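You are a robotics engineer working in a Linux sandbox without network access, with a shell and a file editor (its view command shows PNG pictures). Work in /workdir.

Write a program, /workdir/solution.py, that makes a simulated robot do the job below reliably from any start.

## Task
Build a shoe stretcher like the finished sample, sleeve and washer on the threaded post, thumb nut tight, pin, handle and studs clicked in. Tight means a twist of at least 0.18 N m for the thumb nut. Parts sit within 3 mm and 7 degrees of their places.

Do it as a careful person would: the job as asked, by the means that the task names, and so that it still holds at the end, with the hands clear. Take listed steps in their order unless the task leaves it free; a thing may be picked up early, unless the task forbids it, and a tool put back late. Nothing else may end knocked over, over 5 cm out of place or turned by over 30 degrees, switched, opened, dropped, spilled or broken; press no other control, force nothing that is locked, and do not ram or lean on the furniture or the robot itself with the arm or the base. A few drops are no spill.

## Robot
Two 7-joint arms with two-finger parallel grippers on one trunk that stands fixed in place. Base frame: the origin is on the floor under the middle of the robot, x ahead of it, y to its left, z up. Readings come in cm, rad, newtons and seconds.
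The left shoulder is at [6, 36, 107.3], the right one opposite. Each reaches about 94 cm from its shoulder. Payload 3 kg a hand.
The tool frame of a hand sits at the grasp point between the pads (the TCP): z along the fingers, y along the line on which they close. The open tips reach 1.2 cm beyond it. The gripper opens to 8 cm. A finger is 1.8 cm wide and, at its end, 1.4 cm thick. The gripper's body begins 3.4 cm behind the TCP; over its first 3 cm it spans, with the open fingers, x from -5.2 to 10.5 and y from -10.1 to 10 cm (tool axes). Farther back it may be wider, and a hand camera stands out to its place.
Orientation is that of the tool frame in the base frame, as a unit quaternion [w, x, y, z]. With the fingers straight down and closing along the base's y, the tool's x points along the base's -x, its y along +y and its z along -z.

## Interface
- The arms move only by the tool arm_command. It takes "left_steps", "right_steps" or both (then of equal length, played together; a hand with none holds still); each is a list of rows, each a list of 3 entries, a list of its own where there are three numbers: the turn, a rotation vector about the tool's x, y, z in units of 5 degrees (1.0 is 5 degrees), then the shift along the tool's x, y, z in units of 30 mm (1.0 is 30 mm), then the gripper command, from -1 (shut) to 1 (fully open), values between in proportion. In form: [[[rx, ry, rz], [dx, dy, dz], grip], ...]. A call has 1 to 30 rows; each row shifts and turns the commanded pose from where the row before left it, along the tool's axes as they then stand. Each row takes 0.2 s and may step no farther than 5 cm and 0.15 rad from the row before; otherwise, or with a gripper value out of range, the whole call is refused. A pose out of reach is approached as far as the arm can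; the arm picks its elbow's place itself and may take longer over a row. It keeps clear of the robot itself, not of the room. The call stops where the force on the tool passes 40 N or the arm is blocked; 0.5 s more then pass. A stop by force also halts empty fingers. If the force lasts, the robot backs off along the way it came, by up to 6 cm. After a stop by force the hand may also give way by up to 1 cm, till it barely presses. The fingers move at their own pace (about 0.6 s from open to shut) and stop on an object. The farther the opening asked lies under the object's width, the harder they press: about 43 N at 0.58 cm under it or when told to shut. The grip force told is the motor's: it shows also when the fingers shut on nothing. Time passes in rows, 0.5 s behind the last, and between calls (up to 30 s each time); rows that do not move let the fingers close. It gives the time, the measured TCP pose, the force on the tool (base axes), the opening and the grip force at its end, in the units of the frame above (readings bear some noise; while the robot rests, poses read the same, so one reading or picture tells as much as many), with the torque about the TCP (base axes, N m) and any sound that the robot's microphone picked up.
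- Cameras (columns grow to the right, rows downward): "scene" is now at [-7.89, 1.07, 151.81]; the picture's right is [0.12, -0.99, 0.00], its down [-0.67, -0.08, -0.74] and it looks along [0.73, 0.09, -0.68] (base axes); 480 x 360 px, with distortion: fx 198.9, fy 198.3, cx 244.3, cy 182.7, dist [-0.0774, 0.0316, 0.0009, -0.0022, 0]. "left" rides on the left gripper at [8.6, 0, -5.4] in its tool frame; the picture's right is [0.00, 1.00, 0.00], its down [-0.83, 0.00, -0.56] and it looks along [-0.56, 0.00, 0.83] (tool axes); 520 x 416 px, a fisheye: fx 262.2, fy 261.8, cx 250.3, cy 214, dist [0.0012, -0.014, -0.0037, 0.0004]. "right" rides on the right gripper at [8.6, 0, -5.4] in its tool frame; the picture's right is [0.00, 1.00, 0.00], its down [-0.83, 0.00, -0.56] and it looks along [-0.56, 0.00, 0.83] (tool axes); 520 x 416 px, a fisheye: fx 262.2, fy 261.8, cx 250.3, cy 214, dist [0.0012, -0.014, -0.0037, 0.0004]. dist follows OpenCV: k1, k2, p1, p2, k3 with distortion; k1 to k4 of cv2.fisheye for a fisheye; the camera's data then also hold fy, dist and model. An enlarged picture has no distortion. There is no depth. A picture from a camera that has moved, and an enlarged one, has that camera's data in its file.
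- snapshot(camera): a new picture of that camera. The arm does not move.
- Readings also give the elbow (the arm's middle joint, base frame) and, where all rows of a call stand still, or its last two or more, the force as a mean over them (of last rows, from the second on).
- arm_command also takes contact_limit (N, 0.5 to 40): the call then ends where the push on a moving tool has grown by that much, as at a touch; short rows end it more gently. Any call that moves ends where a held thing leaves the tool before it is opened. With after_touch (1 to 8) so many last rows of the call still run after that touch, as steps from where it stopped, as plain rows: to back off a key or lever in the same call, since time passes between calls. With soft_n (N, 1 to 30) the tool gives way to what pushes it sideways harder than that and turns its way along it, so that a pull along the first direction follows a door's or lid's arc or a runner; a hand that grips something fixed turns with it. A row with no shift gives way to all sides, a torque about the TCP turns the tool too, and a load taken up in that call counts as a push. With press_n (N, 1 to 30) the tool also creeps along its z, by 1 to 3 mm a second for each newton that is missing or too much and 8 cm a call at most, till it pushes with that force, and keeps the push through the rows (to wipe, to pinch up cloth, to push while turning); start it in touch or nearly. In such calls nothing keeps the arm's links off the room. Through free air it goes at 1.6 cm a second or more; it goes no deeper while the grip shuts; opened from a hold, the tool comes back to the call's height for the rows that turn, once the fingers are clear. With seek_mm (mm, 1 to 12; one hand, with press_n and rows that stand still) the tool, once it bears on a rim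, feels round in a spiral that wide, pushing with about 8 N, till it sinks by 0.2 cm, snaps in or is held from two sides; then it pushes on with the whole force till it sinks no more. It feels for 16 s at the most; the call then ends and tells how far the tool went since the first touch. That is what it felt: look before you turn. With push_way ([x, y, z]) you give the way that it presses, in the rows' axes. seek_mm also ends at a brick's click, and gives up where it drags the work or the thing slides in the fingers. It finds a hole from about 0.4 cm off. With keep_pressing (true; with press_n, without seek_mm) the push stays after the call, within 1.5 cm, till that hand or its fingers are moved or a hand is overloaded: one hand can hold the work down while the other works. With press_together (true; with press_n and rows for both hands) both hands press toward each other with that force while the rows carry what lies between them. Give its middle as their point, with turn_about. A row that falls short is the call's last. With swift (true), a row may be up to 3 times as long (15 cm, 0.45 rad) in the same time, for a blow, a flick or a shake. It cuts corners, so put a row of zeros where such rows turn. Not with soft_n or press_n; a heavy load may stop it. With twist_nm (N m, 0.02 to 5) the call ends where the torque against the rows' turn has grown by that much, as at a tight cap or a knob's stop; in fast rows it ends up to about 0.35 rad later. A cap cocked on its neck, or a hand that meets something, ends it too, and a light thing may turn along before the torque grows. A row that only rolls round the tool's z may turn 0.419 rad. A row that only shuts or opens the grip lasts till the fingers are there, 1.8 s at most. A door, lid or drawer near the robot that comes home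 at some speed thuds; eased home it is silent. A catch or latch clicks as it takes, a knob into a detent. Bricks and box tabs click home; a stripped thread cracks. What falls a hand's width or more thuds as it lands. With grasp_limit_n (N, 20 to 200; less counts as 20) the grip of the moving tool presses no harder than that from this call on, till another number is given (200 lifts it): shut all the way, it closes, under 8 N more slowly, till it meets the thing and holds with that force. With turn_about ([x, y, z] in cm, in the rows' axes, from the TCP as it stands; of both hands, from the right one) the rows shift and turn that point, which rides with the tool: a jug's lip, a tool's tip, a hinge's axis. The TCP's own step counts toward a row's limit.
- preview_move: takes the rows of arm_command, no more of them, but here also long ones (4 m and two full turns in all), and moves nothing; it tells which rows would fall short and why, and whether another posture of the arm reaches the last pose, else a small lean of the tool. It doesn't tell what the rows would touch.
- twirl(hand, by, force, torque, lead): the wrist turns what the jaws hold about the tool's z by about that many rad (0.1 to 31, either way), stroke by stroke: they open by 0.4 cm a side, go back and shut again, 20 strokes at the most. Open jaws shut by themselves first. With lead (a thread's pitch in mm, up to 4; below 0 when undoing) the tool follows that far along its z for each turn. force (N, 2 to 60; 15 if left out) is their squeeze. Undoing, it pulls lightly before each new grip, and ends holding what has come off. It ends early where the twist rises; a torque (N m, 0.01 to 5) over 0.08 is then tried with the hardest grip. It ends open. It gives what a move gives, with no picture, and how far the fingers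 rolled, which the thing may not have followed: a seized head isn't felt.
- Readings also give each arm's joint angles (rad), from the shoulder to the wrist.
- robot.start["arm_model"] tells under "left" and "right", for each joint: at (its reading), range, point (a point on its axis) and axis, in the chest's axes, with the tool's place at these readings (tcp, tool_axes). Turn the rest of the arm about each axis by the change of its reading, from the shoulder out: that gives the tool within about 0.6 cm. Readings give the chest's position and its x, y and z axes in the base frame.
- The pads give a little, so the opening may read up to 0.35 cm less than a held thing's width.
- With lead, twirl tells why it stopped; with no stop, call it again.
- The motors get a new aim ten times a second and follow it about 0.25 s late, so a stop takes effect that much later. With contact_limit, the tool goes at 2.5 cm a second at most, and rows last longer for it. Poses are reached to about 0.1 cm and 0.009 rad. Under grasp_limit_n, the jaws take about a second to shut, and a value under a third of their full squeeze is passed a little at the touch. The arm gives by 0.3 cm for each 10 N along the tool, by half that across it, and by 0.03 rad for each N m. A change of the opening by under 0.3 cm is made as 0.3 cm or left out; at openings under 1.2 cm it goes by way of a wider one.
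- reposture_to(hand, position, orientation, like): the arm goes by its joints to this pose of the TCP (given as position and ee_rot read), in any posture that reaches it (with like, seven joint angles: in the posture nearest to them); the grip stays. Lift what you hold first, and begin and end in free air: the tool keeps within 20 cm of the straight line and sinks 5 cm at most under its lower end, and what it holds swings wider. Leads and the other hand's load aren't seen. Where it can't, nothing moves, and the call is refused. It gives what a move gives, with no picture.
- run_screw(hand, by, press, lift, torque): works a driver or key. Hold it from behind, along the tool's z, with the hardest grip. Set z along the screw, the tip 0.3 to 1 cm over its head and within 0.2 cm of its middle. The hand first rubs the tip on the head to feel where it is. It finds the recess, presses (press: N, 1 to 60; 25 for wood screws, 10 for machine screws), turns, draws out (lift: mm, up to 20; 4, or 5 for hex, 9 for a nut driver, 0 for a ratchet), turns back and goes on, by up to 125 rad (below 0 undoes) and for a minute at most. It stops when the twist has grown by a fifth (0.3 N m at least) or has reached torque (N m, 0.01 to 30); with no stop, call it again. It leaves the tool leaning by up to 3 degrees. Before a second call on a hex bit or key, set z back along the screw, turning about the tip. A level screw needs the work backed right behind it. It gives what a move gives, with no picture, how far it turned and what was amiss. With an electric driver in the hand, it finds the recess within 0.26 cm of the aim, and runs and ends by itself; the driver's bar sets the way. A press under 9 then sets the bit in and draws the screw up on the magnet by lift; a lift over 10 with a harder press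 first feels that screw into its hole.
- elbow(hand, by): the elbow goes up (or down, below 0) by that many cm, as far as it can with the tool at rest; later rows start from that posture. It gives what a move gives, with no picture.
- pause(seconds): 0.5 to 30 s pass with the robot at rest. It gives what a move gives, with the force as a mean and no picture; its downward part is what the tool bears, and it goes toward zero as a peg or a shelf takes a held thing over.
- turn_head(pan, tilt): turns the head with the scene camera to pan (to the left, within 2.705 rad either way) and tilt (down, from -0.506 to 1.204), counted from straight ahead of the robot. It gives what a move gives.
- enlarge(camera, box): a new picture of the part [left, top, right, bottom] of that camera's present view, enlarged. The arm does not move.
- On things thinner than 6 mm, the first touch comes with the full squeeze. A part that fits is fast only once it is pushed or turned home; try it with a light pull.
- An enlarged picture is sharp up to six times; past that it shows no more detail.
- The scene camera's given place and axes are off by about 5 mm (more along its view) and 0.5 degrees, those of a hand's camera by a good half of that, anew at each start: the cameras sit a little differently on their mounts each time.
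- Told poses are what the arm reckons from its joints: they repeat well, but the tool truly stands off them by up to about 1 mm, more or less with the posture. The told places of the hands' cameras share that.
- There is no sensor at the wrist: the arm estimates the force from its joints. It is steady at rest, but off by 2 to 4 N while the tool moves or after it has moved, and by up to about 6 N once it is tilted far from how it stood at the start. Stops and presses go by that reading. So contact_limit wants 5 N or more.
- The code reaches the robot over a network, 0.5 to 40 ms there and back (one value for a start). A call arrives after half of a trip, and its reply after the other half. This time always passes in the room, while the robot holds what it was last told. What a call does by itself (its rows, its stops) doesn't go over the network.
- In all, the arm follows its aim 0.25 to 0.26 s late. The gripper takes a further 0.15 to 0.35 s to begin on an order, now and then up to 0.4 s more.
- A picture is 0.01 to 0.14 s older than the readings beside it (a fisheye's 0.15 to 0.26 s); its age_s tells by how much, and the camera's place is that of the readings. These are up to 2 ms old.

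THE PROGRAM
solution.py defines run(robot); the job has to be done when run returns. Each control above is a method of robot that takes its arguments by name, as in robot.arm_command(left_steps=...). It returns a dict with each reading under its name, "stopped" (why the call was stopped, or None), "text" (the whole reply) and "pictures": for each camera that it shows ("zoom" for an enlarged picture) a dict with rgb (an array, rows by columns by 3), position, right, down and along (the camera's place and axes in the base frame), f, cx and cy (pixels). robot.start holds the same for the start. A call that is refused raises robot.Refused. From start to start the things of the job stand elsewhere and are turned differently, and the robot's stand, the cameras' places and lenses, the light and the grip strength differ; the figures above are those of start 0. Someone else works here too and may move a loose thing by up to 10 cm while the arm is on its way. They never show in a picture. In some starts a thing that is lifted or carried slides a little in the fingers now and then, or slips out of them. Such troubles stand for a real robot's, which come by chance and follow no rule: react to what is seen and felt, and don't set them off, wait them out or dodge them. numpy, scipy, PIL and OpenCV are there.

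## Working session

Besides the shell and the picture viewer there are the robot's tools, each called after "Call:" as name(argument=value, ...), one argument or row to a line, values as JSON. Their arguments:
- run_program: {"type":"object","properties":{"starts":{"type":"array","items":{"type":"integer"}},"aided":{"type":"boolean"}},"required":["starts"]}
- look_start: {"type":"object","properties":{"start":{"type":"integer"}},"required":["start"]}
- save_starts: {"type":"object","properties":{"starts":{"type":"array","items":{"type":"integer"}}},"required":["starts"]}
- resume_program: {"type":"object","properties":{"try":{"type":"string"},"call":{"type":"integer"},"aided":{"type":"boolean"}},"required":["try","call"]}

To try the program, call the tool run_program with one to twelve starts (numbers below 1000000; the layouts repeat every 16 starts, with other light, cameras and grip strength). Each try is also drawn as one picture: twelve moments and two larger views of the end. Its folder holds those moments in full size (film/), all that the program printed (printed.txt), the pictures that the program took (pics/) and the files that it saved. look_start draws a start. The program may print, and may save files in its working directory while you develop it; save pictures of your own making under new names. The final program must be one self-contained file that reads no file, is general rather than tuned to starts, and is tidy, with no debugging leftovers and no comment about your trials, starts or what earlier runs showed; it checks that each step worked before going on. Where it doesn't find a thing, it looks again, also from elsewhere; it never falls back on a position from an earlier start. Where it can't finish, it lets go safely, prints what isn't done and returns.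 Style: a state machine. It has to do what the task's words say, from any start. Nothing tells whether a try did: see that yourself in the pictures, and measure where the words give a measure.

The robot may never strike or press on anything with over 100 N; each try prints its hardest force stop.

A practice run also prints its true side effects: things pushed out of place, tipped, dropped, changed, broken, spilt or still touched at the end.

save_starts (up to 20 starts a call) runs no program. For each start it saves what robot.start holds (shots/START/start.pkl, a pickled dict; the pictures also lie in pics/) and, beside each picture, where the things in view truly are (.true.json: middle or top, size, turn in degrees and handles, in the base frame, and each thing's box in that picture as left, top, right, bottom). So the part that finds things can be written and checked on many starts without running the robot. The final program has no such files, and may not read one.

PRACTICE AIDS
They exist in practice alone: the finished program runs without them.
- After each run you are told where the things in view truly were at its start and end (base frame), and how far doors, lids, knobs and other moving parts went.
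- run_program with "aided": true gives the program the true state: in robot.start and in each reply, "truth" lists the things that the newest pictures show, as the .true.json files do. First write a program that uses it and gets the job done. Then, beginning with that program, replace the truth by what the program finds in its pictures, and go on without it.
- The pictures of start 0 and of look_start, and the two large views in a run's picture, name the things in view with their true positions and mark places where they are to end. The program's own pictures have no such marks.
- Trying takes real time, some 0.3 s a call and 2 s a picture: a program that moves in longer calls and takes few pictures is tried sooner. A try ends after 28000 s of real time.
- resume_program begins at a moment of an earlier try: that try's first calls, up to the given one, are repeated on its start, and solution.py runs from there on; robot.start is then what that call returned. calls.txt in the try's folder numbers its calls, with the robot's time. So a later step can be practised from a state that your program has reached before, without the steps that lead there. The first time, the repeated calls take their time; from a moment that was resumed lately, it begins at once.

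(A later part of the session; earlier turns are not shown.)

```bash
cd /workdir && cat runs/009_start5/notes.txt | cut -c1-260
```

```text
[6 3s] calibrate left 0.89 [ 8.61  0.02 -5.52]
[12 5s] calibrate right 0.93 [ 8.63 -0.19 -5.43]
[17 12s] see sleeve sup 1.00 [-0.07 -0.03 -0.02] [-0.  -0.1  0.5]
[20 15s] err [-0.    0.01 -0.05] [-0.1 -0.1  0.1]
[21 16s] gripped p [53.82 22.52 78.72] F [-1.3 -1.1  0.8] Tq [ 0.11 -0.18 -0.04] gap 1.24 36.9
[22 18s] lifted p [53.78 22.59 84.72] F [-0.7  0.   0. ] Tq [-0.06 -0.2   0.02] gap 1.24 37.0
[23 18s] inhand sleeve sup 1.00 seen 0.65 change [0.01 0.01 0.06] [ 0.5  0.3 -0.7]
[26 21s] inhand sleeve sup 1.00 seen 0.65 change [ 0.02  0.   -0.02] [-0.  -0.1 -0.8]
[27 21s] frame sup 0.92 seen 0.57 [45.02 16.34 75.8 ] [-0.1  0.2 -2.7]
[29 23s] align [-0.03  0.04  0.07] [ 0.3 -0.2  0. ]
[29 23s] before p [45.04 16.36 83.76] F [-1.1  0.3  1.2] Tq [-0.03 -0.16 -0.05] gap 1.24 37.1
[30 26s] down p [45.   16.32 79.05] F [-1.7 -0.8  0.3] Tq [ 0.07 -0.22 -0.11] gap 1.24 37.1
[30 26s] at [-0.07 -0.01  0.16] [-0.2  0.3 -0.1]
[33 29s] frame sup 0.88 seen 0.65 [45.11 16.36 75.79] [ 0.1  0.3 -3.2]
[33 29s] truth [([44.6, 9.3, 78.4], -3.0, 0), ([45.0, 16.2, 77.6], -73.0, 0)]
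[36 34s] see right toe sup 0.99 [-0.11  0.04 -0.08] [-0.1 -0.  -0.1]
[39 37s] err [-0.06 -0.01 -0.04] [ 0.2 -0.1 -0.1]
[40 39s] gripped p [52.54 30.96 78.37] F [-0.3  0.2  2.8] Tq [-0.21 -0.1  -0.16] gap 2.78 37.2
[41 40s] lifted p [52.48 31.01 84.36] F [-2.  -0.9  0.5] Tq [ 0.07 -0.12 -0.07] gap 2.78 36.8
[42 40s] inhand right toe sup 0.92 seen 0.90 change [ 0.03  0.05 -0.03] [ 0.6 -0.1 -0.2]
[45 44s] inhand right toe sup 0.90 seen 0.90 change [-0.  0.  0.] [-0.  0. -0.]
[46 44s] frame sup 0.79 seen 0.47 [44.95 16.22 75.84] [ 0.  -0.2 -3.6]
[48 46s] align [ 0.02  0.05 -0.04] [ 0.1  0.2 -0.3]
[49 46s] align [ 0.08 -0.01  0.05] [-0.1 -0.2  0.4]
[50 47s] align [-0.1   0.03 -0.04] [-0.2 -0.3 -0.4]
[50 47s] before p [47.04 18.96 82.23] F [-0.6 -0.4 -0.1] Tq [ 0.05 -0.09 -0.09] gap 2.78 37.1
[51 50s] down p [47.16 18.89 78.66] F [-2.  -0.4  3.3] Tq [-0.06 -0.18 -0.1 ] gap 2.78 37.0
[51 50s] at [ 0.02 -0.04  0.08] [0.2 0.3 0.1]
[54 53s] frame sup 0.82 seen 0.82 [44.9  16.33 76.24] [ 0.4  0.1 -3.2]
[54 53s] truth [([44.6, 9.2, 78.4], -3.0, 0), ([47.0, 20.1, 77.7], -3.0, 0)]
[57 56s] see left toe sup 1.00 [-0.09  0.04 -0.07] [-0.1  0.1 -0.1]
[60 59s] err [ 0.03  0.03 -0.  ] [ 0.2  0.1 -0.1]
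[61 60s] gripped p [41.5  32.77 79.42] F [-3.2  0.2  6.3] Tq [-0.08 -0.12 -0.12] gap 2.46 37.3
[62 61s]   > arm_command stopped in row 3 (left hand): the held thing left the tool; the commanded pose is now the measured one
[62 61s] lifted p [41.45 32.77 82.5 ] F [-1.1 -0.9  0.1] Tq [ 0.07 -0.09 -0.16] gap 0.0 27.2
[63 61s] inhand left toe sup 0.14 seen 0.66 change [0.18 0.01 0.01] [-0.8 -2.6 -1.4]
[66 64s] inhand left toe sup 0.27 seen 0.71 change [-0.15  0.02 -0.01] [-1.3 -7.9 -2.6]
[67 64s] frame sup 0.71 seen 0.67 [44.91 16.26 76.06] [ 0.6 -0.1 -3. ]
[69 66s] align [ 0.   -0.02  0.06] [-0.5  0.  -0. ]
[69 66s] before p [43.17 19.05 83.61] F [-1.4 -0.7  2.1] Tq [-0.08 -0.29 -0.06] gap 0.0 26.4
[70 69s] down p [43.14 19.04 80.81] F [-2.  -0.2  1.1] Tq [-0.06 -0.25 -0.09] gap 0.0 26.4
[70 69s] at [-0.04 -0.03  0.93] [0.  0.1 0.1]
[73 72s] frame sup 0.54 seen 0.60 [44.87 16.15 76.16] [ 0.4 -0.4 -3.5]
[73 72s] truth [([44.6, 9.2, 78.4], -3.0, 0), ([40.9, 34.4, 77.4], -34.0, 0)]
[78 81s] see bridge sup 0.99 [ 0.08  0.04 -0.05] [-0.3  0.  -0. ]
[80 84s]   > arm_command stopped in row 1 (right hand): the force on the tool changed by as much as was asked; the commanded pose now lies on the row's line, as far along as the tool got
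[81 85s]   > arm_command stopped in row 1 (right hand): the force on the tool changed by as much as was asked; the commanded pose now lies on the row's line, as far along as the tool got
[81 85s] err [-0.01  0.07 -1.32] [-0.2  0.   0.1]
[82 86s] gripped p [ 36.95 -10.42  79.38] F [ 0.9 -2.   0.1] Tq [ 0.13  0.04 -0.14] gap 0.0 27.8
[83 87s] lifted p [ 36.91 -10.5   85.37] F [ 0.7 -2.  -2.6] Tq [ 0.18  0.01 -0.22] gap 0.0 28.3
[84 87s] inhand bridge sup 0.09 seen 0.74 change [-0.04  0.08  0.09] [-0.4 -0.1 -0.5]
[87 93s] inhand bridge sup 0.13 seen 0.83 change [0.23 0.1  0.09] [-0.2  1.6 -0.9]
[88 93s] frame sup 0.58 seen 0.54 [45.01 16.09 75.99] [ 0.4 -0.6 -3.6]
[90 94s] align [-0.02  0.04 -0.02] [ 0.2 -0.2 -0. ]
[90 94s] before p [45.07 16.2  83.49] F [ 1.  -1.1  1.1] Tq [-0.01  0.04  0.01] gap 0.0 28.4
[91 96s] down p [45.19 16.07 82.02] F [ 1.  -1.8  4.8] Tq [-0.07  0.27  0.14] gap 0.0 28.9
[91 96s] at [ 0.07 -0.09  0.52] [0.1 0.2 0. ]
[94 99s] frame sup 0.52 seen 0.78 [44.85 16.17 76.03] [ 0.2 -0.3 -2.9]
[94 99s] truth [([44.5, 9.2, 78.4], -2.0, 0), ([36.9, -10.5, 77.4], -105.0, 0)]
[97 104s] see washer sup 0.11 [-0.17  0.14 -0.01] [-0.   0.  -0.5]
[99 107s]   > arm_command stopped in row 1 (right hand): the force on the tool changed by as much as was asked; the commanded pose now lies on the row's line, as far along as the tool got
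[100 108s]   > arm_command stopped in row 1 (right hand): the force on the tool changed by as much as was asked; the commanded pose now lies on the row's line, as far along as the tool got
[100 108s] err [-0.01  0.01 -0.58] [-0.  -0.2 -0.2]
[101 109s] gripped p [36.01 -3.35 80.31] F [ 0.  -0.6 -1.1] Tq [-0.05 -0.02 -0.04] gap 0.0 29.0
[102 110s] lifted p [36.02 -3.43 86.27] F [ 0.2 -0.5 -1.7] Tq [-0.02  0.05 -0.01] gap 0.0 28.5
[103 110s] inhand washer sup 0.00 seen 0.00 change [-0.32  0.02 -0.15] [-0.6  1.2  1. ]
[106 114s] inhand washer sup 0.00 seen 0.00 change [-0.  0.  0.] [ 0. -0. -0.]
[107 114s] frame sup 0.51 seen 0.51 [44.94 16.14 75.91] [ 0.  -0.5 -3.2]
[109 116s] align [-0.11  0.07 -0.04] [0.1 0.2 0. ]
[110 116s] align [-0.03 -0.02  0.09] [0.1 0.2 0. ]
[110 116s] before p [44.53 16.12 82.35] F [-1.1 -0.9 -1.8] Tq [ 0.11 -0.05 -0.08] gap 0.0 28.7
[111 118s]   > arm_command stopped in row 4 (right hand): the force on the tool changed by as much as was asked; the commanded pose now lies on the row's line, as far along as the tool got
[111 118s] down p [44.69 16.22 82.  ] F [-0.3 -0.8 -1. ] Tq [ 0.01 -0.03 -0.08] gap 0.0 28.7
[111 118s] at [0.14 0.07 1.39] [ 0.1 -0.3  0. ]
[114 120s] frame sup 0.46 seen 0.63 [44.9  16.08 75.8 ] [-0.2 -0.5 -3.1]
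[114 120s] truth [([44.5, 9.2, 78.4], -2.0, 0), ([36.0, -3.6, 78.6], -95.0, 23)]
[117 125s] see nut sup 0.77 [-0.07 -0.06  0.01] [-0.  -0.1 -0.1]
[120 128s] err [0.02 0.05 0.03] [-0.   0.1 -0.1]
[121 129s] gripped p [ 43.02 -17.51  77.41] F [ 0.3 -1.3  0.3] Tq [ 0.06 -0.02 -0.06] gap 2.7 37.0
[122 131s] lifted p [ 42.98 -17.56  83.48] F [ 0.3 -2.3 -1.1] Tq [ 0.13  0.04 -0.15] gap 2.7 36.9
[123 131s] inhand nut sup 0.73 seen 0.72 change [0.02 0.06 0.05] [-0.1  0.1 -0.1]
[126 135s] inhand nut sup 0.77 seen 0.72 change [-0.01  0.    0.  ] [ 0. -0.  0.]
[127 135s] frame sup 0.44 seen 0.59 [44.88 16.13 75.94] [ 0.1 -0.6 -2.8]
[129 137s] align [0.05 0.02 0.03] [-0.4  0.  -0. ]
[130 138s] align [-0.04  0.   -0.  ] [ 0.1 -0.1 -0. ]
[130 138s] before p [44.82 16.08 82.49] F [-0.7 -0.5 -1. ] Tq [ 0.01 -0.11 -0.05] gap 2.7 37.1
[131 140s]   > arm_command stopped in row 4 (right hand): the force on the tool changed by as much as was asked; the commanded pose now lies on the row's line, as far along as the tool got
[131 140s] down p [44.92 16.13 81.73] F [-2.3 -1.9  0.4] Tq [ 0.11 -0.13  0.01] gap 2.7 36.9
[131 140s] at [-0.01 -0.1   0.64] [ 0.2 -0.3 -0. ]
[132 157s]   > twirl fingers rolled: 3.142 | strokes: 3
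[132 157s] twirled p [44.62 15.96 81.68] F [ 2.5 -0.8 -1.3] Tq [0.16 0.19 0.01] gap 4.24 0.0
[133 157s] truth [([43.4, 8.9, 78.4], -9.0, 0), ([44.5, 15.8, 80.9], -75.0, 0)]
[134 175s]   > twirl fingers rolled: 3.142 | strokes: 3
[134 175s] twirled p [44.56 15.94 81.63] F [ 2.9 -1.5 -1. ] Tq [ 0.07  0.3  -0.02] gap 4.24 0.1
[135 175s] truth [([42.9, 9.3, 78.4], -14.0, 0), ([44.6, 16.1, 80.9], 105.0, 0)]
[136 193s]   > twirl fingers rolled: 3.142 | strokes: 3
[136 193s] twirled p [44.54 15.98 81.58] F [ 1.7 -2.4 -0.6] Tq [ 0.23  0.21 -0.14] gap 4.24 0.0
[137 193s] truth [([42.4, 9.3, 78.4], -18.0, 0), ([44.5, 15.9, 80.8], -75.0, 0)]
[137 193s] real 305 s, cpu 8 s
```

```bash
cd /workdir && ls . src dev runs runs/009_start5 && cat build.py && wc -l src/*.py dev/*.py
```

```text
.:
build.py
dev
pics
runs
shots
solution.py
src
start0
tab.py
tab2.py

dev:
base.py
bundle.py
core.py
ex1.py
ex2.py
ex3.py
ex4.py
ex5.py
ex6.py
fing.pkl
fingers.py
fit5.py
hooks.py
models.py
mont.py
mount.py
o5.pkl
ortho0.py
par.json
px.py
px1.py

runs:
002_start1
003_start5
004_start5
005_start6
006_start5
007_start5
008_start0
008_start2
008_start3
008_start4
008_start6
008_start9
009_start5

runs/009_start5:
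calls.txt
film
film.png
log.pkl
notes.txt
o_017_see_sleeve.png
o_023_hand_sleeve.png
o_026_hand_sleeve.png
o_027_frame.png
o_033_frame.png
o_036_see_righttoe.png
o_042_hand_righttoe.png
o_045_hand_righttoe.png
o_046_frame.png
o_054_frame.png
o_057_see_lefttoe.png
o_063_hand_lefttoe.png
o_066_hand_lefttoe.png
o_067_frame.png
o_073_frame.png
o_078_see_bridge.png
o_084_hand_bridge.png
o_087_hand_bridge.png
o_088_frame.png
o_094_frame.png
o_097_see_washer.png
o_103_hand_washer.png
o_106_hand_washer.png
o_107_frame.png
o_114_frame.png
o_117_see_nut.png
o_123_hand_nut.png
o_126_hand_nut.png
o_127_frame.png
pics
printed.txt
solution.py

src:
00_head.py
10_geometry.py
20_shapes.py
30_vision.py
40_arm.py
"""build.py final | dev [extra files]"""
import glob,sys,re
src=''.join(open(f).read() for f in sorted(glob.glob('/workdir/src/*.py')))
if sys.argv[1]=='final':
    src=''.join(l for l in src.splitlines(True) if '#DEV' not in l).rstrip()+'\n'
else:
    src+=''.join(open(f).read() for f in sys.argv[2:]+['/workdir/dev/hooks.py'])
compile(src,'solution.py','exec')
open('/workdir/solution.py','w').write(src); print(len(src.splitlines()),'lines')
   12 src/00_head.py
   70 src/10_geometry.py
  154 src/20_shapes.py
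  238 src/30_vision.py
  134 src/40_arm.py
   71 dev/base.py
   53 dev/bundle.py
   16 dev/core.py
   16 dev/ex1.py
   22 dev/ex2.py
   23 dev/ex3.py
   19 dev/ex4.py
    5 dev/ex5.py
   16 dev/ex6.py
   57 dev/fingers.py
   24 dev/fit5.py
   34 dev/hooks.py
   59 dev/models.py
   12 dev/mont.py
   10 dev/mount.py
   18 dev/ortho0.py
   52 dev/px.py
   12 dev/px1.py
 1127 total
```

```bash
cd /workdir && cat src/00_head.py src/10_geometry.py src/20_shapes.py
```

```text
"""Builds a shoe stretcher like the finished sample."""

import functools
import itertools

import cv2
import numpy as np
from scipy.linalg import block_diag
from scipy.spatial import ConvexHull
from scipy.spatial.transform import Rotation


# ---------------------------------------------------------------- geometry

X, Y, Z = np.eye(3)


def unit(v):
    return v / (np.linalg.norm(v, axis=-1, keepdims=True) + 1e-12)


def pose(p=(0, 0, 0), R=None):
    T = np.eye(4)
    T[:3, 3] = p
    if R is not None:
        T[:3, :3] = R
    return T


def turn(v):
    """The pose that only turns, by the rotation vector v."""
    return pose(R=cv2.Rodrigues(np.asarray(v, float))[0])


def rotvec(T):
    return Rotation.from_matrix(T[:3, :3]).as_rotvec()


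def inverse(T):
    return pose(-T[:3, :3].T @ T[:3, 3], T[:3, :3].T)


def apply(T, points):
    return np.asarray(points, float) @ T[:3, :3].T + T[:3, 3]


def about(point, v):
    """The motion that turns by the rotation vector v round a point."""
    return pose(point) @ turn(v) @ pose(-np.asarray(point, float))


def angle_between(a, b):
    return np.arctan2(np.linalg.norm(np.cross(a, b)), np.dot(a, b))


def swing(a, b):
    """The shortest rotation vector that takes direction a to direction b."""
    return unit(np.cross(a, b)) * angle_between(a, b)


def wrap(angle, period=2 * np.pi):
    return (angle + period / 2) % period - period / 2


def yaw_of(T):
    return np.arctan2(T[1, 0] - T[0, 1], T[0, 0] + T[1, 1])


def flat(x, y, z, yaw):
    return pose((x, y, z)) @ turn(Z * yaw)


def blend(A, B, share):
    return pose(A[:3, 3] + share * (B[:3, 3] - A[:3, 3]),
                (A @ turn(share * rotvec(inverse(A) @ B)))[:3, :3])


def apart(A, B):
    """Distance and angle between two poses."""
    return np.linalg.norm(A[:3, 3] - B[:3, 3]), np.linalg.norm(rotvec(inverse(A) @ B))


# ---------------------------------------------------------------- shapes

WOOD, BRASS, RED, BLUE, STEEL, BLACK = range(6)


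def box(xs, ys, zs):
    return np.array(list(itertools.product(xs, ys, zs)), float)


def circle(radius, z, x=0.0, y=0.0, sides=24):
    a = np.arange(sides) * 2 * np.pi / sides
    return np.stack([x + radius * np.cos(a), y + radius * np.sin(a), np.full(sides, z)], 1)


def lathe(profile, x=0.0, y=0.0, sides=24):
    """The corners of a round solid, from its (radius, height) pairs."""
    return np.vstack([circle(r, z, x, y, sides) for r, z in profile])


class Shape:
    """A rigid thing: convex solids (corners, material) and the rims of its
    holes (outline, normal, material), with points along all their edges."""

    SPACING = 0.15

    def __init__(self, solids, rims=()):
        self.corners = np.vstack([s[0] for s in solids] + [r[0] for r in rims])
        self.solids, edges, first = [], [], 0
        for owner, (corners, material) in enumerate(solids):
            hull = ConvexHull(corners)
            self.solids.append((corners, np.unique(hull.equations.round(5), axis=0), material))
            normals = hull.equations[:, :3]
            for i, (face, neighbours) in enumerate(zip(hull.simplices, hull.neighbors)):
                for k, j in enumerate(neighbours):
                    if i < j and normals[i] @ normals[j] < 0.99999:
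                        edges.append((first + face[k - 1], first + face[k - 2],
                                      normals[i], normals[j], material, owner))
            first += len(corners)
        for outline, normal, material in rims:
            edges += [(first + k, first + (k + 1) % len(outline), normal, normal, material, -1)
                      for k in range(len(outline))]
            first += len(outline)
        self._sample_edges(*(np.array(column) for column in zip(*edges)))
        self.low, self.high = self.corners.min(0), self.corners.max(0)
        self.middle = (self.low + self.high) / 2
        self.radius = np.linalg.norm(self.corners - self.middle, axis=1).max()

    def _sample_edges(self, a, b, side_a, side_b, material, owner):
        span = self.corners[b] - self.corners[a]
        length = np.linalg.norm(span, axis=1)
        count = np.ceil(length / self.SPACING).astype(int)
        edge = np.repeat(np.arange(len(a)), count)
        share = np.concatenate([(np.arange(n) + 0.5) / n for n in count])
        points = self.corners[a[edge]] + share[:, None] * span[edge]
        outside = np.ones(len(points), bool)
        for k, (_, planes, _) in enumerate(self.solids):
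            buried = (points @ planes[:, :3].T + planes[:, 3]).max(1) < 0.005
            outside &= ~buried | (owner[edge] == k) | (owner[edge] < 0)
        edge = edge[outside]
        self.anchors = a[edge], b[edge], share[outside]  #DEV
        self.points, self.tangents = points[outside], unit(span)[edge]
        self.sides = side_a[edge], side_b[edge]
        self.lengths, self.materials = (length / count)[edge], material[edge]
        self.on_rim = owner[edge] < 0
        self.sharp = self.on_rim | ((side_a * side_b).sum(1)[edge] < 0.62)


# The frame's own axes: the origin on the table under the post, y toward the toe.
PLATE_TOP, RAIL_TOP, POST_TOP, DOWEL_TOP = 0.3, 1.8, 4.83, 3.73
DOWEL_X, STUD_X, STUD_Y = 1.9, 1.7, 4.2
PIN_Y, HANDLE_Y, RAIL_TIP_Y = -12.5, -17.6, -18.9


def frame_shape():
    sheet = (PLATE_TOP - 0.04, PLATE_TOP - 0.01)
    solids = [box((-2.49, 2.49), (-2.99, 4.98), sheet),
              box((-1.1, 1.1), (-8.47, -2.99), sheet),
              box((-0.69, 0.69), (-3.98, -2.62), (sheet[1], 1.26)),
              np.vstack([box((-0.69, 0.69), (-18.44, -2.62), (1.26, RAIL_TOP)),
                         box((-0.4, 0.4), (RAIL_TIP_Y,), (1.4, 1.66))]),
              box((-1.08, 1.08), (-9.94, -9.51), (0.96, 2.18)),
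              lathe([(0.29, sheet[1]), (0.29, POST_TOP - 0.16), (0.205, POST_TOP)], sides=16)]
    for side in (-1, 1):
        for x, y, top in ((DOWEL_X, 0, DOWEL_TOP), (STUD_X, STUD_Y, 1.21)):
            solids.append(lathe([(0.3, sheet[1]), (0.3, top - 0.22), (0.183, top)], side * x, y, 16))
    return Shape([(corners, STEEL) for corners in solids],
                 [(circle(0.373, RAIL_TOP, 0, y), Z, STEEL) for y in (PIN_Y, HANDLE_Y)])


def bores(radius, height, places, material):
    """The rims at both ends of upright holes."""
    return [(circle(radius, z, x, y), normal, material)
            for x, y in places for z, normal in ((height, Z), (0, -Z))]


def ring_shape(radius, height, bore, material, sides=24):
    return Shape([(lathe([(radius, 0), (radius, height)], sides=sides), material)],
                 bores(bore, height, [(0, 0)], material))


def toe_shape(side):
    sections = []
    for y, outer in zip((-1.8, -0.3, 0.6, 1.5, 2.4, 3.4, 4.4, 5.4, 6.0, 7.3, 8.6, 9.98),
                        (2.99, 3.0, 3.23, 3.42, 3.53, 3.47, 3.27, 3.01, 2.77, 2.1, 1.37, 0.62)):
        inner = np.interp(y, (-1.8, 9.98), (0.93, 0.12))
        top = np.interp(y, (6.0, 9.98), (2.8, 0.84))
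        sections.append([(side * (inner + (outer - inner) * out), y, top * up) for out, up in (
            (0, 0), (0, 1), (1.008, 0), (1.0, 0.42), (0.951, 0.7), (0.77, 1))])
    sections = np.array(sections)
    return Shape([(piece.reshape(-1, 3), WOOD) for piece in (sections[:2], sections[1:])],
                 bores(0.351, 2.8, [(side * DOWEL_X, 0), (side * STUD_X, STUD_Y)], WOOD))


def heel_shape():
    corners = [(side * half * narrowing, y, z) for side in (-1, 1)
               for y, half in ((-2.5, 1.23), (-2, 1.71), (-1.3, 2.08), (-0.4, 2.295), (2.5, 2.3))
               for z, narrowing in ((0, 1), (2.0, 1), (3.03, 0.963), (4.0, 0.752))]
    mouths = [(np.array([(-0.776, y, 1.2), (0.776, y, 1.2), (0.776, y, 1.89), (-0.776, y, 1.89)]),
               Y * np.sign(y), WOOD) for y in (-2.5, 2.5)]
    return Shape([(np.array(corners), WOOD)], [(circle(0.358, 4.0), Z, WOOD)] + mouths)


def shank(top, length):
    return lathe([(0.29, top), (0.29, top - length + 0.19), (0.175, top - length)], sides=16)


def handle_shape():
    bar = lathe([(0.6, -3.2), (0.802, -2.89), (0.802, 2.89), (0.6, 3.2)])[:, [2, 0, 1]]
    return Shape([(bar, WOOD), (lathe([(0.396, -2.39), (0.396, 0)], sides=16), STEEL),
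                  (lathe([(0.646, -3.0), (0.646, -2.6), (0.396, -2.39)], sides=16), STEEL),
                  (shank(-3.0, 1.2), STEEL)])


SHAPES = {
    "frame": frame_shape(),
    "sleeve": ring_shape(0.704, 2.7, 0.344, BRASS),
    "left toe": toe_shape(-1),
    "right toe": toe_shape(1),
    "bridge": Shape([(box((-2.69, 2.69), (-0.89, 0.89), (0, 0.35)), BLUE)],
                    bores(0.382, 0.35, [(-DOWEL_X, 0), (0, 0), (DOWEL_X, 0)], BLUE)),
    "washer": ring_shape(0.9, 0.25, 0.35, STEEL),
    "nut": ring_shape(1.4, 1.4, 0.328, BRASS, sides=12),
    "heel": heel_shape(),
    "pin": Shape([(lathe([(0.845, 0), (0.845, 1.03), (0.756, 1.19)]), BLACK),
                  (shank(0, 2.8), STEEL)]),
    "handle": handle_shape(),
    "stud": Shape([(lathe([(0.897, 0), (0.897, 0.7), (0.66, 1.055), (0.36, 1.185)]), RED),
                   (shank(0, 0.9), RED)]),
    "peg block": Shape([(box((-13.45, 13.45), (-1.79, 1.79), (0, 2.2)), WOOD),
                        (box((10.55, 11.75), (-1.79, 1.79), (2.2, 2.9)), WOOD)]),
    "rest block": Shape([(box((-1.49, 1.49), (-1.99, 1.99), (0, 1.2)), WOOD)]),
}
```

```bash
cd /workdir && cat src/30_vision.py src/40_arm.py
```

```text
# ---------------------------------------------------------------- pictures

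WAYS = 10


class Picture:
    """One picture with its lens and the pose of its camera."""

    OPPONENT = np.array([[0.33, 0.40, 0.27], [0.55, 0.25, -0.80], [0.5, -0.5, 0.0]], np.float32)

    def __init__(self, data):
        axes = Rotation.from_matrix(np.array([data["right"], data["down"], data["along"]]).T)
        self.camera = pose(data["position"], axes.as_matrix())
        self.tool, self.hand = None, []
        self.focal = np.array([data["f"], data.get("fy", data["f"])])
        self.centre = np.array([data["cx"], data["cy"]])
        self.fisheye = data["dist"] if data.get("model") == "fisheye" else None
        self.rgb = np.asarray(data["rgb"], np.float32)
        self.size = np.array(self.rgb.shape[1::-1])
        self.tones = cv2.GaussianBlur(self.rgb @ self.OPPONENT.T, (0, 0), 0.8)

    def project(self, points):
        q = (points - self.camera[:3, 3]) @ self.camera[:3, :3]
        if self.fisheye is None:
            return q[..., :2] / np.maximum(q[..., 2:], 0.1) * self.focal + self.centre
        off = np.linalg.norm(q[..., :2], axis=-1, keepdims=True) + 1e-9
        angle = np.arctan2(off, q[..., 2:])
        bent = angle * np.polyval([*self.fisheye[::-1], 1], np.minimum(angle, 1.3) ** 2)
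        return q[..., :2] / off * bent * self.focal + self.centre

    def holds(self, pixels, margin=3):
        return ((pixels > margin) & (pixels < self.size - 1 - margin)).all(-1)

    def scale(self, point):
        """Pixels to the centimetre at a point."""
        return self.focal[0] / np.linalg.norm(point - self.camera[:3, 3])

    def edge_distance(self):
        """For each way that an edge may run, every pixel's distance from such an edge."""
        gx, gy = (cv2.Sobel(self.tones, -1, dx, 1 - dx) / 8 for dx in (1, 0))
        xx, xy, yy = (gx * gx).sum(2), (gx * gy).sum(2), (gy * gy).sum(2)
        slope, angle = np.sqrt(xx + yy), 0.5 * np.arctan2(2 * xy, xx - yy)
        floor = 0.8 + 2.5 * np.percentile(slope[::3, ::3], 35)
        edges = cv2.Canny(np.int16(32 * slope * np.cos(angle)), np.int16(32 * slope * np.sin(angle)),
                          32 * floor, 52 * floor, L2gradient=True) > 0
        maps = []
        for k in range(WAYS):
            chosen = edges.copy()
            chosen[edges] = np.abs(wrap(angle[edges] - k * np.pi / WAYS, np.pi)) < 0.36
            maps.append(cv2.distanceTransform(np.uint8(~chosen), cv2.DIST_L2, 3))
        return np.minimum(maps, 60).astype(np.float16)

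    def edge_gaps(self, pixels, normals):
        ways = np.round(np.arctan2(normals[:, 1], normals[:, 0]) * WAYS / np.pi).astype(int) % WAYS
        index = np.clip(pixels + 0.5, 0, self.size - 1).astype(int)
        return self.edge_distance[ways, index[..., 1], index[..., 0]].astype(np.float32)


def sample(image, pixels):
    grid = pixels.astype(np.float32).reshape(len(pixels), -1, 2)
    values = cv2.remap(image, grid, None, cv2.INTER_LINEAR, borderMode=cv2.BORDER_REPLICATE)
    return values.reshape(pixels.shape[:-1] + image.shape[2:])


def hidden(points, eye, bodies, slack=0.02):
    """Which of the points the bodies, pairs of shape and pose, hide from the eye."""
    result = np.zeros(len(points), bool)
    for shape, T in bodies:
        back = inverse(T)
        local, lens = apply(back, points), apply(back, eye)
        rays = unit(local - lens)
        for corners, planes, _ in shape.solids:
            middle = corners.mean(0)
            passing = np.linalg.norm(np.cross(rays, middle - lens), axis=1)
            near = np.flatnonzero(
                ~result & (passing < np.linalg.norm(corners - middle, axis=1).max()))
            here = local[near] @ planes[:, :3].T + planes[:, 3] + slack
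            there = planes[:, :3] @ lens + planes[:, 3] + slack
            crossing = here / (here - there + 1e-12)
            enter = np.where(here > 0, np.where(there > 0, 2.0, crossing), 0.0).max(1)
            leave = np.where((here <= 0) & (there > 0), crossing, 1.0).min(1)
            result[near] = enter < leave
    return result


class Outline:
    """The edges of some bodies that a picture should show."""

    def __init__(self, picture, bodies, others=(), spacing=3.0):
        eye = picture.camera[:3, 3]
        columns = []
        for shape, T in bodies:
            to_eye = unit(apply(inverse(T), eye) - shape.points)
            a, b = ((side * to_eye).sum(1) for side in shape.sides)
            border = (a > 0) != (b > 0)
            shown = np.flatnonzero(border | (shape.sharp & (np.minimum(a, b) > 0.12)))
            seen_length = shape.lengths[shown] * np.linalg.norm(
                np.cross(shape.tangents[shown], to_eye[shown]), axis=1)
            run = np.cumsum(seen_length) * picture.scale(apply(T, shape.middle)) / spacing
            shown = shown[np.diff(np.floor(run), prepend=0) > 0]
            outward = shape.sides[0][shown] + shape.sides[1][shown]
            columns.append((apply(T, shape.points[shown]), shape.tangents[shown] @ T[:3, :3].T,
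                            outward @ T[:3, :3].T, border[shown], shape.on_rim[shown],
                            shape.materials[shown]))
        columns = [np.concatenate(column) for column in zip(*columns)]
        free = ~hidden(columns[0], eye, bodies)
        self.whole = max(free.sum(), 1)
        free &= picture.holds(picture.project(columns[0]))
        free[free] = ~hidden(columns[0][free], eye, others)
        self.points, tangents, outward, self.border, self.on_rim, self.materials = (
            column[free] for column in columns)
        self.picture = picture
        self.pixels = picture.project(self.points)
        along = unit(picture.project(self.points + 0.01 * tangents) - self.pixels)
        normals = along[:, ::-1] * (1, -1)
        out = picture.project(self.points + 0.01 * outward) - self.pixels
        self.normals = normals * np.where((normals * out).sum(1) < 0, -1, 1)[:, None]

    def jacobian(self, pivot):
        """How the pixels move with a shift of the bodies and a turn about the pivot."""
        shift = np.stack([self.picture.project(self.points + 1e-3 * e) - self.pixels
                          for e in np.eye(3)], 2) / 1e-3
        return np.concatenate([shift, np.cross((self.points - pivot)[:, None], shift)], 2)

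    def scan(self, reach):
        """Finds the steps in tone that lie across each edge point."""
        offsets = np.arange(-reach - 2, reach + 3, dtype=float)
        lines = self.pixels[:, None] + offsets[:, None] * self.normals[:, None]
        along = (self.normals[:, ::-1] * (1, -1))[:, None]
        tones = sum(sample(self.picture.tones, lines + k * along) for k in (-1.5, 0, 1.5)) / 3
        slope = np.linalg.norm(tones[:, 2:] - tones[:, :-2], axis=2) / 2
        before, at, after = slope[:, :-2], slope[:, 1:-1], slope[:, 2:]
        floor = 0.6 + 2.0 * np.percentile(slope, 30)
        peak = (at > before) & (at >= after) & (at > floor)
        peak &= at > 0.4 * cv2.dilate(np.ascontiguousarray(at), np.ones((1, 9), np.uint8))
        self.steps = offsets[2:-2] + np.clip(
            0.5 * (before - after) / np.minimum(before - 2 * at + after, -1e-6), -0.5, 0.5)
        self.strength = np.where(peak, at / (at + 2 * floor), 0.0)

    def match(self, moved, width):
        """For edge points moved along their normals: the way left to go, and its weight."""
        left = self.steps - moved[:, None]
        worth = self.strength * np.exp(-0.5 * (left / width) ** 2)
        rows, best = np.arange(len(left)), worth.argmax(1)
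        return left[rows, best], worth[rows, best]


def freedom(shift, spin, axes=np.eye(4)):
    """How far a pose may be off: cm along and degrees about the three axes."""
    return block_diag(axes[:3, :3] * shift, axes[:3, :3] * np.radians(spin))


class Fit:
    """Fits the pose of a group of bodies to the edges in pictures.

    A sight is a picture, the bodies as they stand to the pose, and other bodies
    that may hide them. support is the share of the expected edges that was found,
    seen the share of all edges that were in view."""

    def __init__(self, sights, guess, pivot, basis, search=True):
        self.sights, self.guess, self.pivot, self.basis = sights, guess, pivot, basis
        self.pose, self.support, self.seen, self.rim_support = guess, 0.0, 0.0, 0.0
        start, best = np.zeros(basis.shape[1]), -np.inf
        for state in self._search(start) if search else [start]:
            state, support, seen, rim_support = self._refine(state)
            merit = support - 0.004 * state @ state
            if merit > best:
                best, self.pose = merit, self._pose_at(state)
                self.support, self.seen, self.rim_support = support, seen, rim_support
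            if self.support > 0.93:
                break

    def _pose_at(self, state):
        change = self.basis @ state
        return pose(change[:3]) @ about(self.pivot, change[3:]) @ self.guess

    def _outlines(self, state):
        T, pivot = self._pose_at(state), self.pivot + self.basis[:3] @ state
        outlines = [Outline(picture, [(shape, T @ P) for shape, P in bodies], others)
                    for picture, bodies, others in self.sights]
        return [(o, o.jacobian(pivot) @ self.basis) for o in outlines if len(o.points) > 8]

    def _search(self, start):
        """The few best poses from a random search that narrows round by round."""
        outlines = self._outlines(start)
        if not outlines:
            return []
        every = max(1, sum(len(o.points) for o, _ in outlines) // 140)
        rows = np.concatenate([(J * o.normals[..., None]).sum(1) for o, J in outlines])
        stiffness, modes = np.linalg.eigh(rows.T @ rows / len(rows))
        stiffness = np.sqrt(np.abs(stiffness))
        random = np.random.default_rng(0)
        states = random.normal(size=(3000, len(start))) * random.uniform(0, 1.8, (3000, 1))
        for width in np.geomspace(max(0.3 * np.linalg.norm(stiffness), 2.5), 1.8, 6):
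            score = np.concatenate([np.exp(-0.5 * (o.picture.edge_gaps(
                o.pixels[::every] + np.tensordot(states, J[::every], (1, 2)),
                o.normals[::every]) / width) ** 2) for o, J in outlines], 1).mean(1)
            states = states[np.argsort(0.004 * (states ** 2).sum(1) - score)[:400]]
            leaders = distinct(states, states @ modes * stiffness, 1.3 * width, 12)
            steps = random.normal(size=(len(leaders), 90, len(start)))
            steps[:, 0] = 0
            steps *= np.minimum(0.45 * width / (stiffness + 1e-9), 0.5)
            states = (leaders[:, None] + steps @ modes.T).reshape(-1, len(start))
        return leaders[:3]

    def _refine(self, state):
        for widths in ((3.0, 2.2, 1.6), (2.0, 1.4, 1.2), (1.2, 1.2, 1.2)):
            outlines, begin = self._outlines(state), state
            if not outlines:
                return state, 0.0, 0.0, 0.0
            for outline, _ in outlines:
                outline.scan(10)
            for width in widths:
                normal, pull, found = np.eye(len(state)), -state, []
                for outline, J in outlines:
                    rows = (J * outline.normals[..., None]).sum(1)
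                    slack = np.hypot(1, 0.007 * outline.picture.scale(outline.points[0]))
                    left, weight = outline.match(rows @ (state - begin), width * slack)
                    normal += rows.T @ (rows * weight[:, None]) / slack ** 2
                    pull = pull + rows.T @ (weight * left) / slack ** 2
                    found.append((weight > 0.1) & (np.abs(left) < 1.3 * slack))
                state = state + np.linalg.solve(normal, pull)
        found = np.concatenate(found)
        on_rim = np.concatenate([o.on_rim for o, _ in outlines])
        return (state, found.mean(), len(found) / sum(o.whole for o, _ in outlines),
                found[on_rim].mean() if on_rim.any() else 1.0)


def distinct(items, places, distance, count):
    """The first few items whose places lie a distance apart."""
    free, chosen = np.ones(len(items), bool), []
    while free.any() and len(chosen) < count:
        chosen.append(free.argmax())
        free &= np.linalg.norm(places - places[chosen[-1]], axis=1) > distance
    return items[chosen]


# ---------------------------------------------------------------- arms

DOWN = pose(R=np.diag([-1.0, 1.0, -1.0]))
CAMERA_MOUNT = pose((8.62, 0, -5.4), [[0, -0.82652, -0.5629], [1, 0, 0], [0, -0.5629, 0.82652]])
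WIDEST = 8.0
TIP = 1.2

FINGER = Shape([(box((-0.97, 0.97), (-0.1, 1.5), (-0.6, 1.25)), BLACK),
                (np.vstack([box((-1, 1), (0.75, 1.6), (-0.45,)),
                            box((-1.2, 1.2), (1.1, 2.8), (-3.4, -2.0))]), BLACK)])
PALM = Shape([(box((-2.1, 2.1), (-10, 10), (-9, -3.3)), BLACK)])
FINGER_EDGES = np.array([
    [(0.869, 1.428, 1.071), (0.866, 1.443, -0.45)], [(0.868, 0.946, 1.031), (0.886, 0.941, -0.542)],
    [(0.886, 0.941, -0.542), (0.891, 0.1, -0.511)], [(0.871, 1.523, -0.469), (0.941, 1.95, -1.209)],
    [(0.89, 0.803, -0.555), (-0.902, 0.8, -0.558)], [(-0.902, 0.8, -0.558), (-1.008, 1.535, -1.842)],
    [(-0.902, 0.8, -0.558), (-0.81, 0.04, -0.533)], [(0.723, 0.908, 1.138), (0.662, 0.061, 1.167)]])


class Arm:
    """One arm with its gripper and camera. It keeps the robot's latest readings."""

    def __init__(self, robot, side, readings):
        self.robot, self.side, self.readings = robot, side, readings
        self.mount = CAMERA_MOUNT
        self.opening = WIDEST
        self.sounds = ""

    @property
    def pose(self):
        w, x, y, z = self.readings[self.side + "_ee_rot"]
        return pose(self.readings[self.side + "_position"],
                    Rotation.from_quat([x, y, z, w]).as_matrix())

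    @property
    def gap(self):
        return self.readings[self.side + "_finger_gap"]

    @property
    def joints(self):
        return np.array(self.readings[self.side + "_joint angles"])

    @property
    def force(self):
        return np.array(self.readings[self.side + "_wrist_force"])

    @property
    def torque(self):
        return np.array(self.readings[self.side + "_wrist_torque"])

    def call(self, control, **arguments):
        reply = getattr(self.robot, control)(**arguments)
        self.readings.update(reply)
        self.sounds += " ".join(line for line in reply["text"].splitlines() if "click" in line)
        return reply

    def rows(self, targets, step, spin=0.12):
        """Rows that lead through the target poses in straight lines."""
        rows, here = [], self.pose
        grip = float(np.clip(2 * self.opening / WIDEST - 1, -1, 1))
        for target in targets:
            distance, angle = apart(here, target)
            count = int(np.ceil(max(distance / step, angle / spin, 0.5)))
            for left in range(count, 0, -1):
                there = blend(here, target, 1 / left)
                change = inverse(here) @ there
                rows.append([(np.degrees(rotvec(change)) / 5).tolist(),
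                             (change[:3, 3] / 3).tolist(), grip])
                here = there
        return rows

    def move(self, *targets, step=3.0, spin=0.12, **options):
        """Goes through the poses; tells why it stopped short, or None."""
        rows = self.rows(targets, step, spin)
        for first in range(0, len(rows), 30):
            reply = self.call("arm_command", **{self.side + "_steps": rows[first:first + 30]},
                              **options)
            if reply["stopped"]:
                return reply["stopped"]
        return None

    def grip(self, opening, **options):
        self.opening = opening
        self.move(self.pose, **options)

    def bodies(self, T=None, gap=None):
        """What of the hand may be in its camera's way."""
        T = self.pose if T is None else T
        half = Y * (self.gap if gap is None else gap) / 2
        return [(PALM, T)] + [(FINGER, T @ turn(Z * a) @ pose(half)) for a in (0, np.pi)]

    def picture(self, data):
        """The picture with its camera where the arm's reading and the mount put it."""
        picture = Picture(data)
        picture.tool = pose(self.pose[:3, 3], (picture.camera @ inverse(CAMERA_MOUNT))[:3, :3])
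        picture.camera = picture.tool @ self.mount
        picture.hand = self.bodies(picture.tool)
        return picture

    def snapshot(self):
        return self.picture(self.robot.snapshot(camera=self.side)["pictures"][self.side])

    def lens(self):
        return self.snapshot()

    def zoom(self, points, margin=8):
        """An enlarged picture that holds the points."""
        self.lens.camera = self.pose @ self.mount
        size = self.lens.size - 1
        pixels = np.clip(self.lens.project(np.asarray(points)), (50, 0), size - (70, 0))
        side = np.clip(np.ptp(pixels, axis=0).max() + 2 * margin, 80, 300)
        corner = np.clip((pixels.min(0) + pixels.max(0) - side) / 2, 0, size - side)
        reply = self.robot.enlarge(camera=self.side,
                                   box=[int(v) for v in (*corner, *(corner + side))])
        return self.picture(reply["pictures"]["zoom"])

    def calibrate(self):
        """Finds how the camera sits on its mount from its view of the fingers."""
        sights = []
        for opening, groups in ((WIDEST, ([-1], [1])), (1.6, ([-1, 1],))):
            self.grip(opening)
            for sides in groups:
                lines = np.vstack([(FINGER_EDGES + Y * self.gap / 2) * (1, s, 1) for s in sides])
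                picture = self.zoom(apply(self.pose, lines.reshape(-1, 3)), margin=22)
                picture.camera = CAMERA_MOUNT
                fingers = Shape([], [(line, unit(X - Z), BLACK) for line in lines])
                sights.append((picture, [(fingers, np.eye(4))], []))
        fit = Fit(sights, np.eye(4), CAMERA_MOUNT[:3, 3], freedom(0.25, 0.2))
        if fit.support > 0.65:
            self.mount = inverse(fit.pose) @ CAMERA_MOUNT
        note("calibrate", self.side, round(fit.support, 2), self.mount[:3, 3])  #DEV
        return fit.support > 0.65
```

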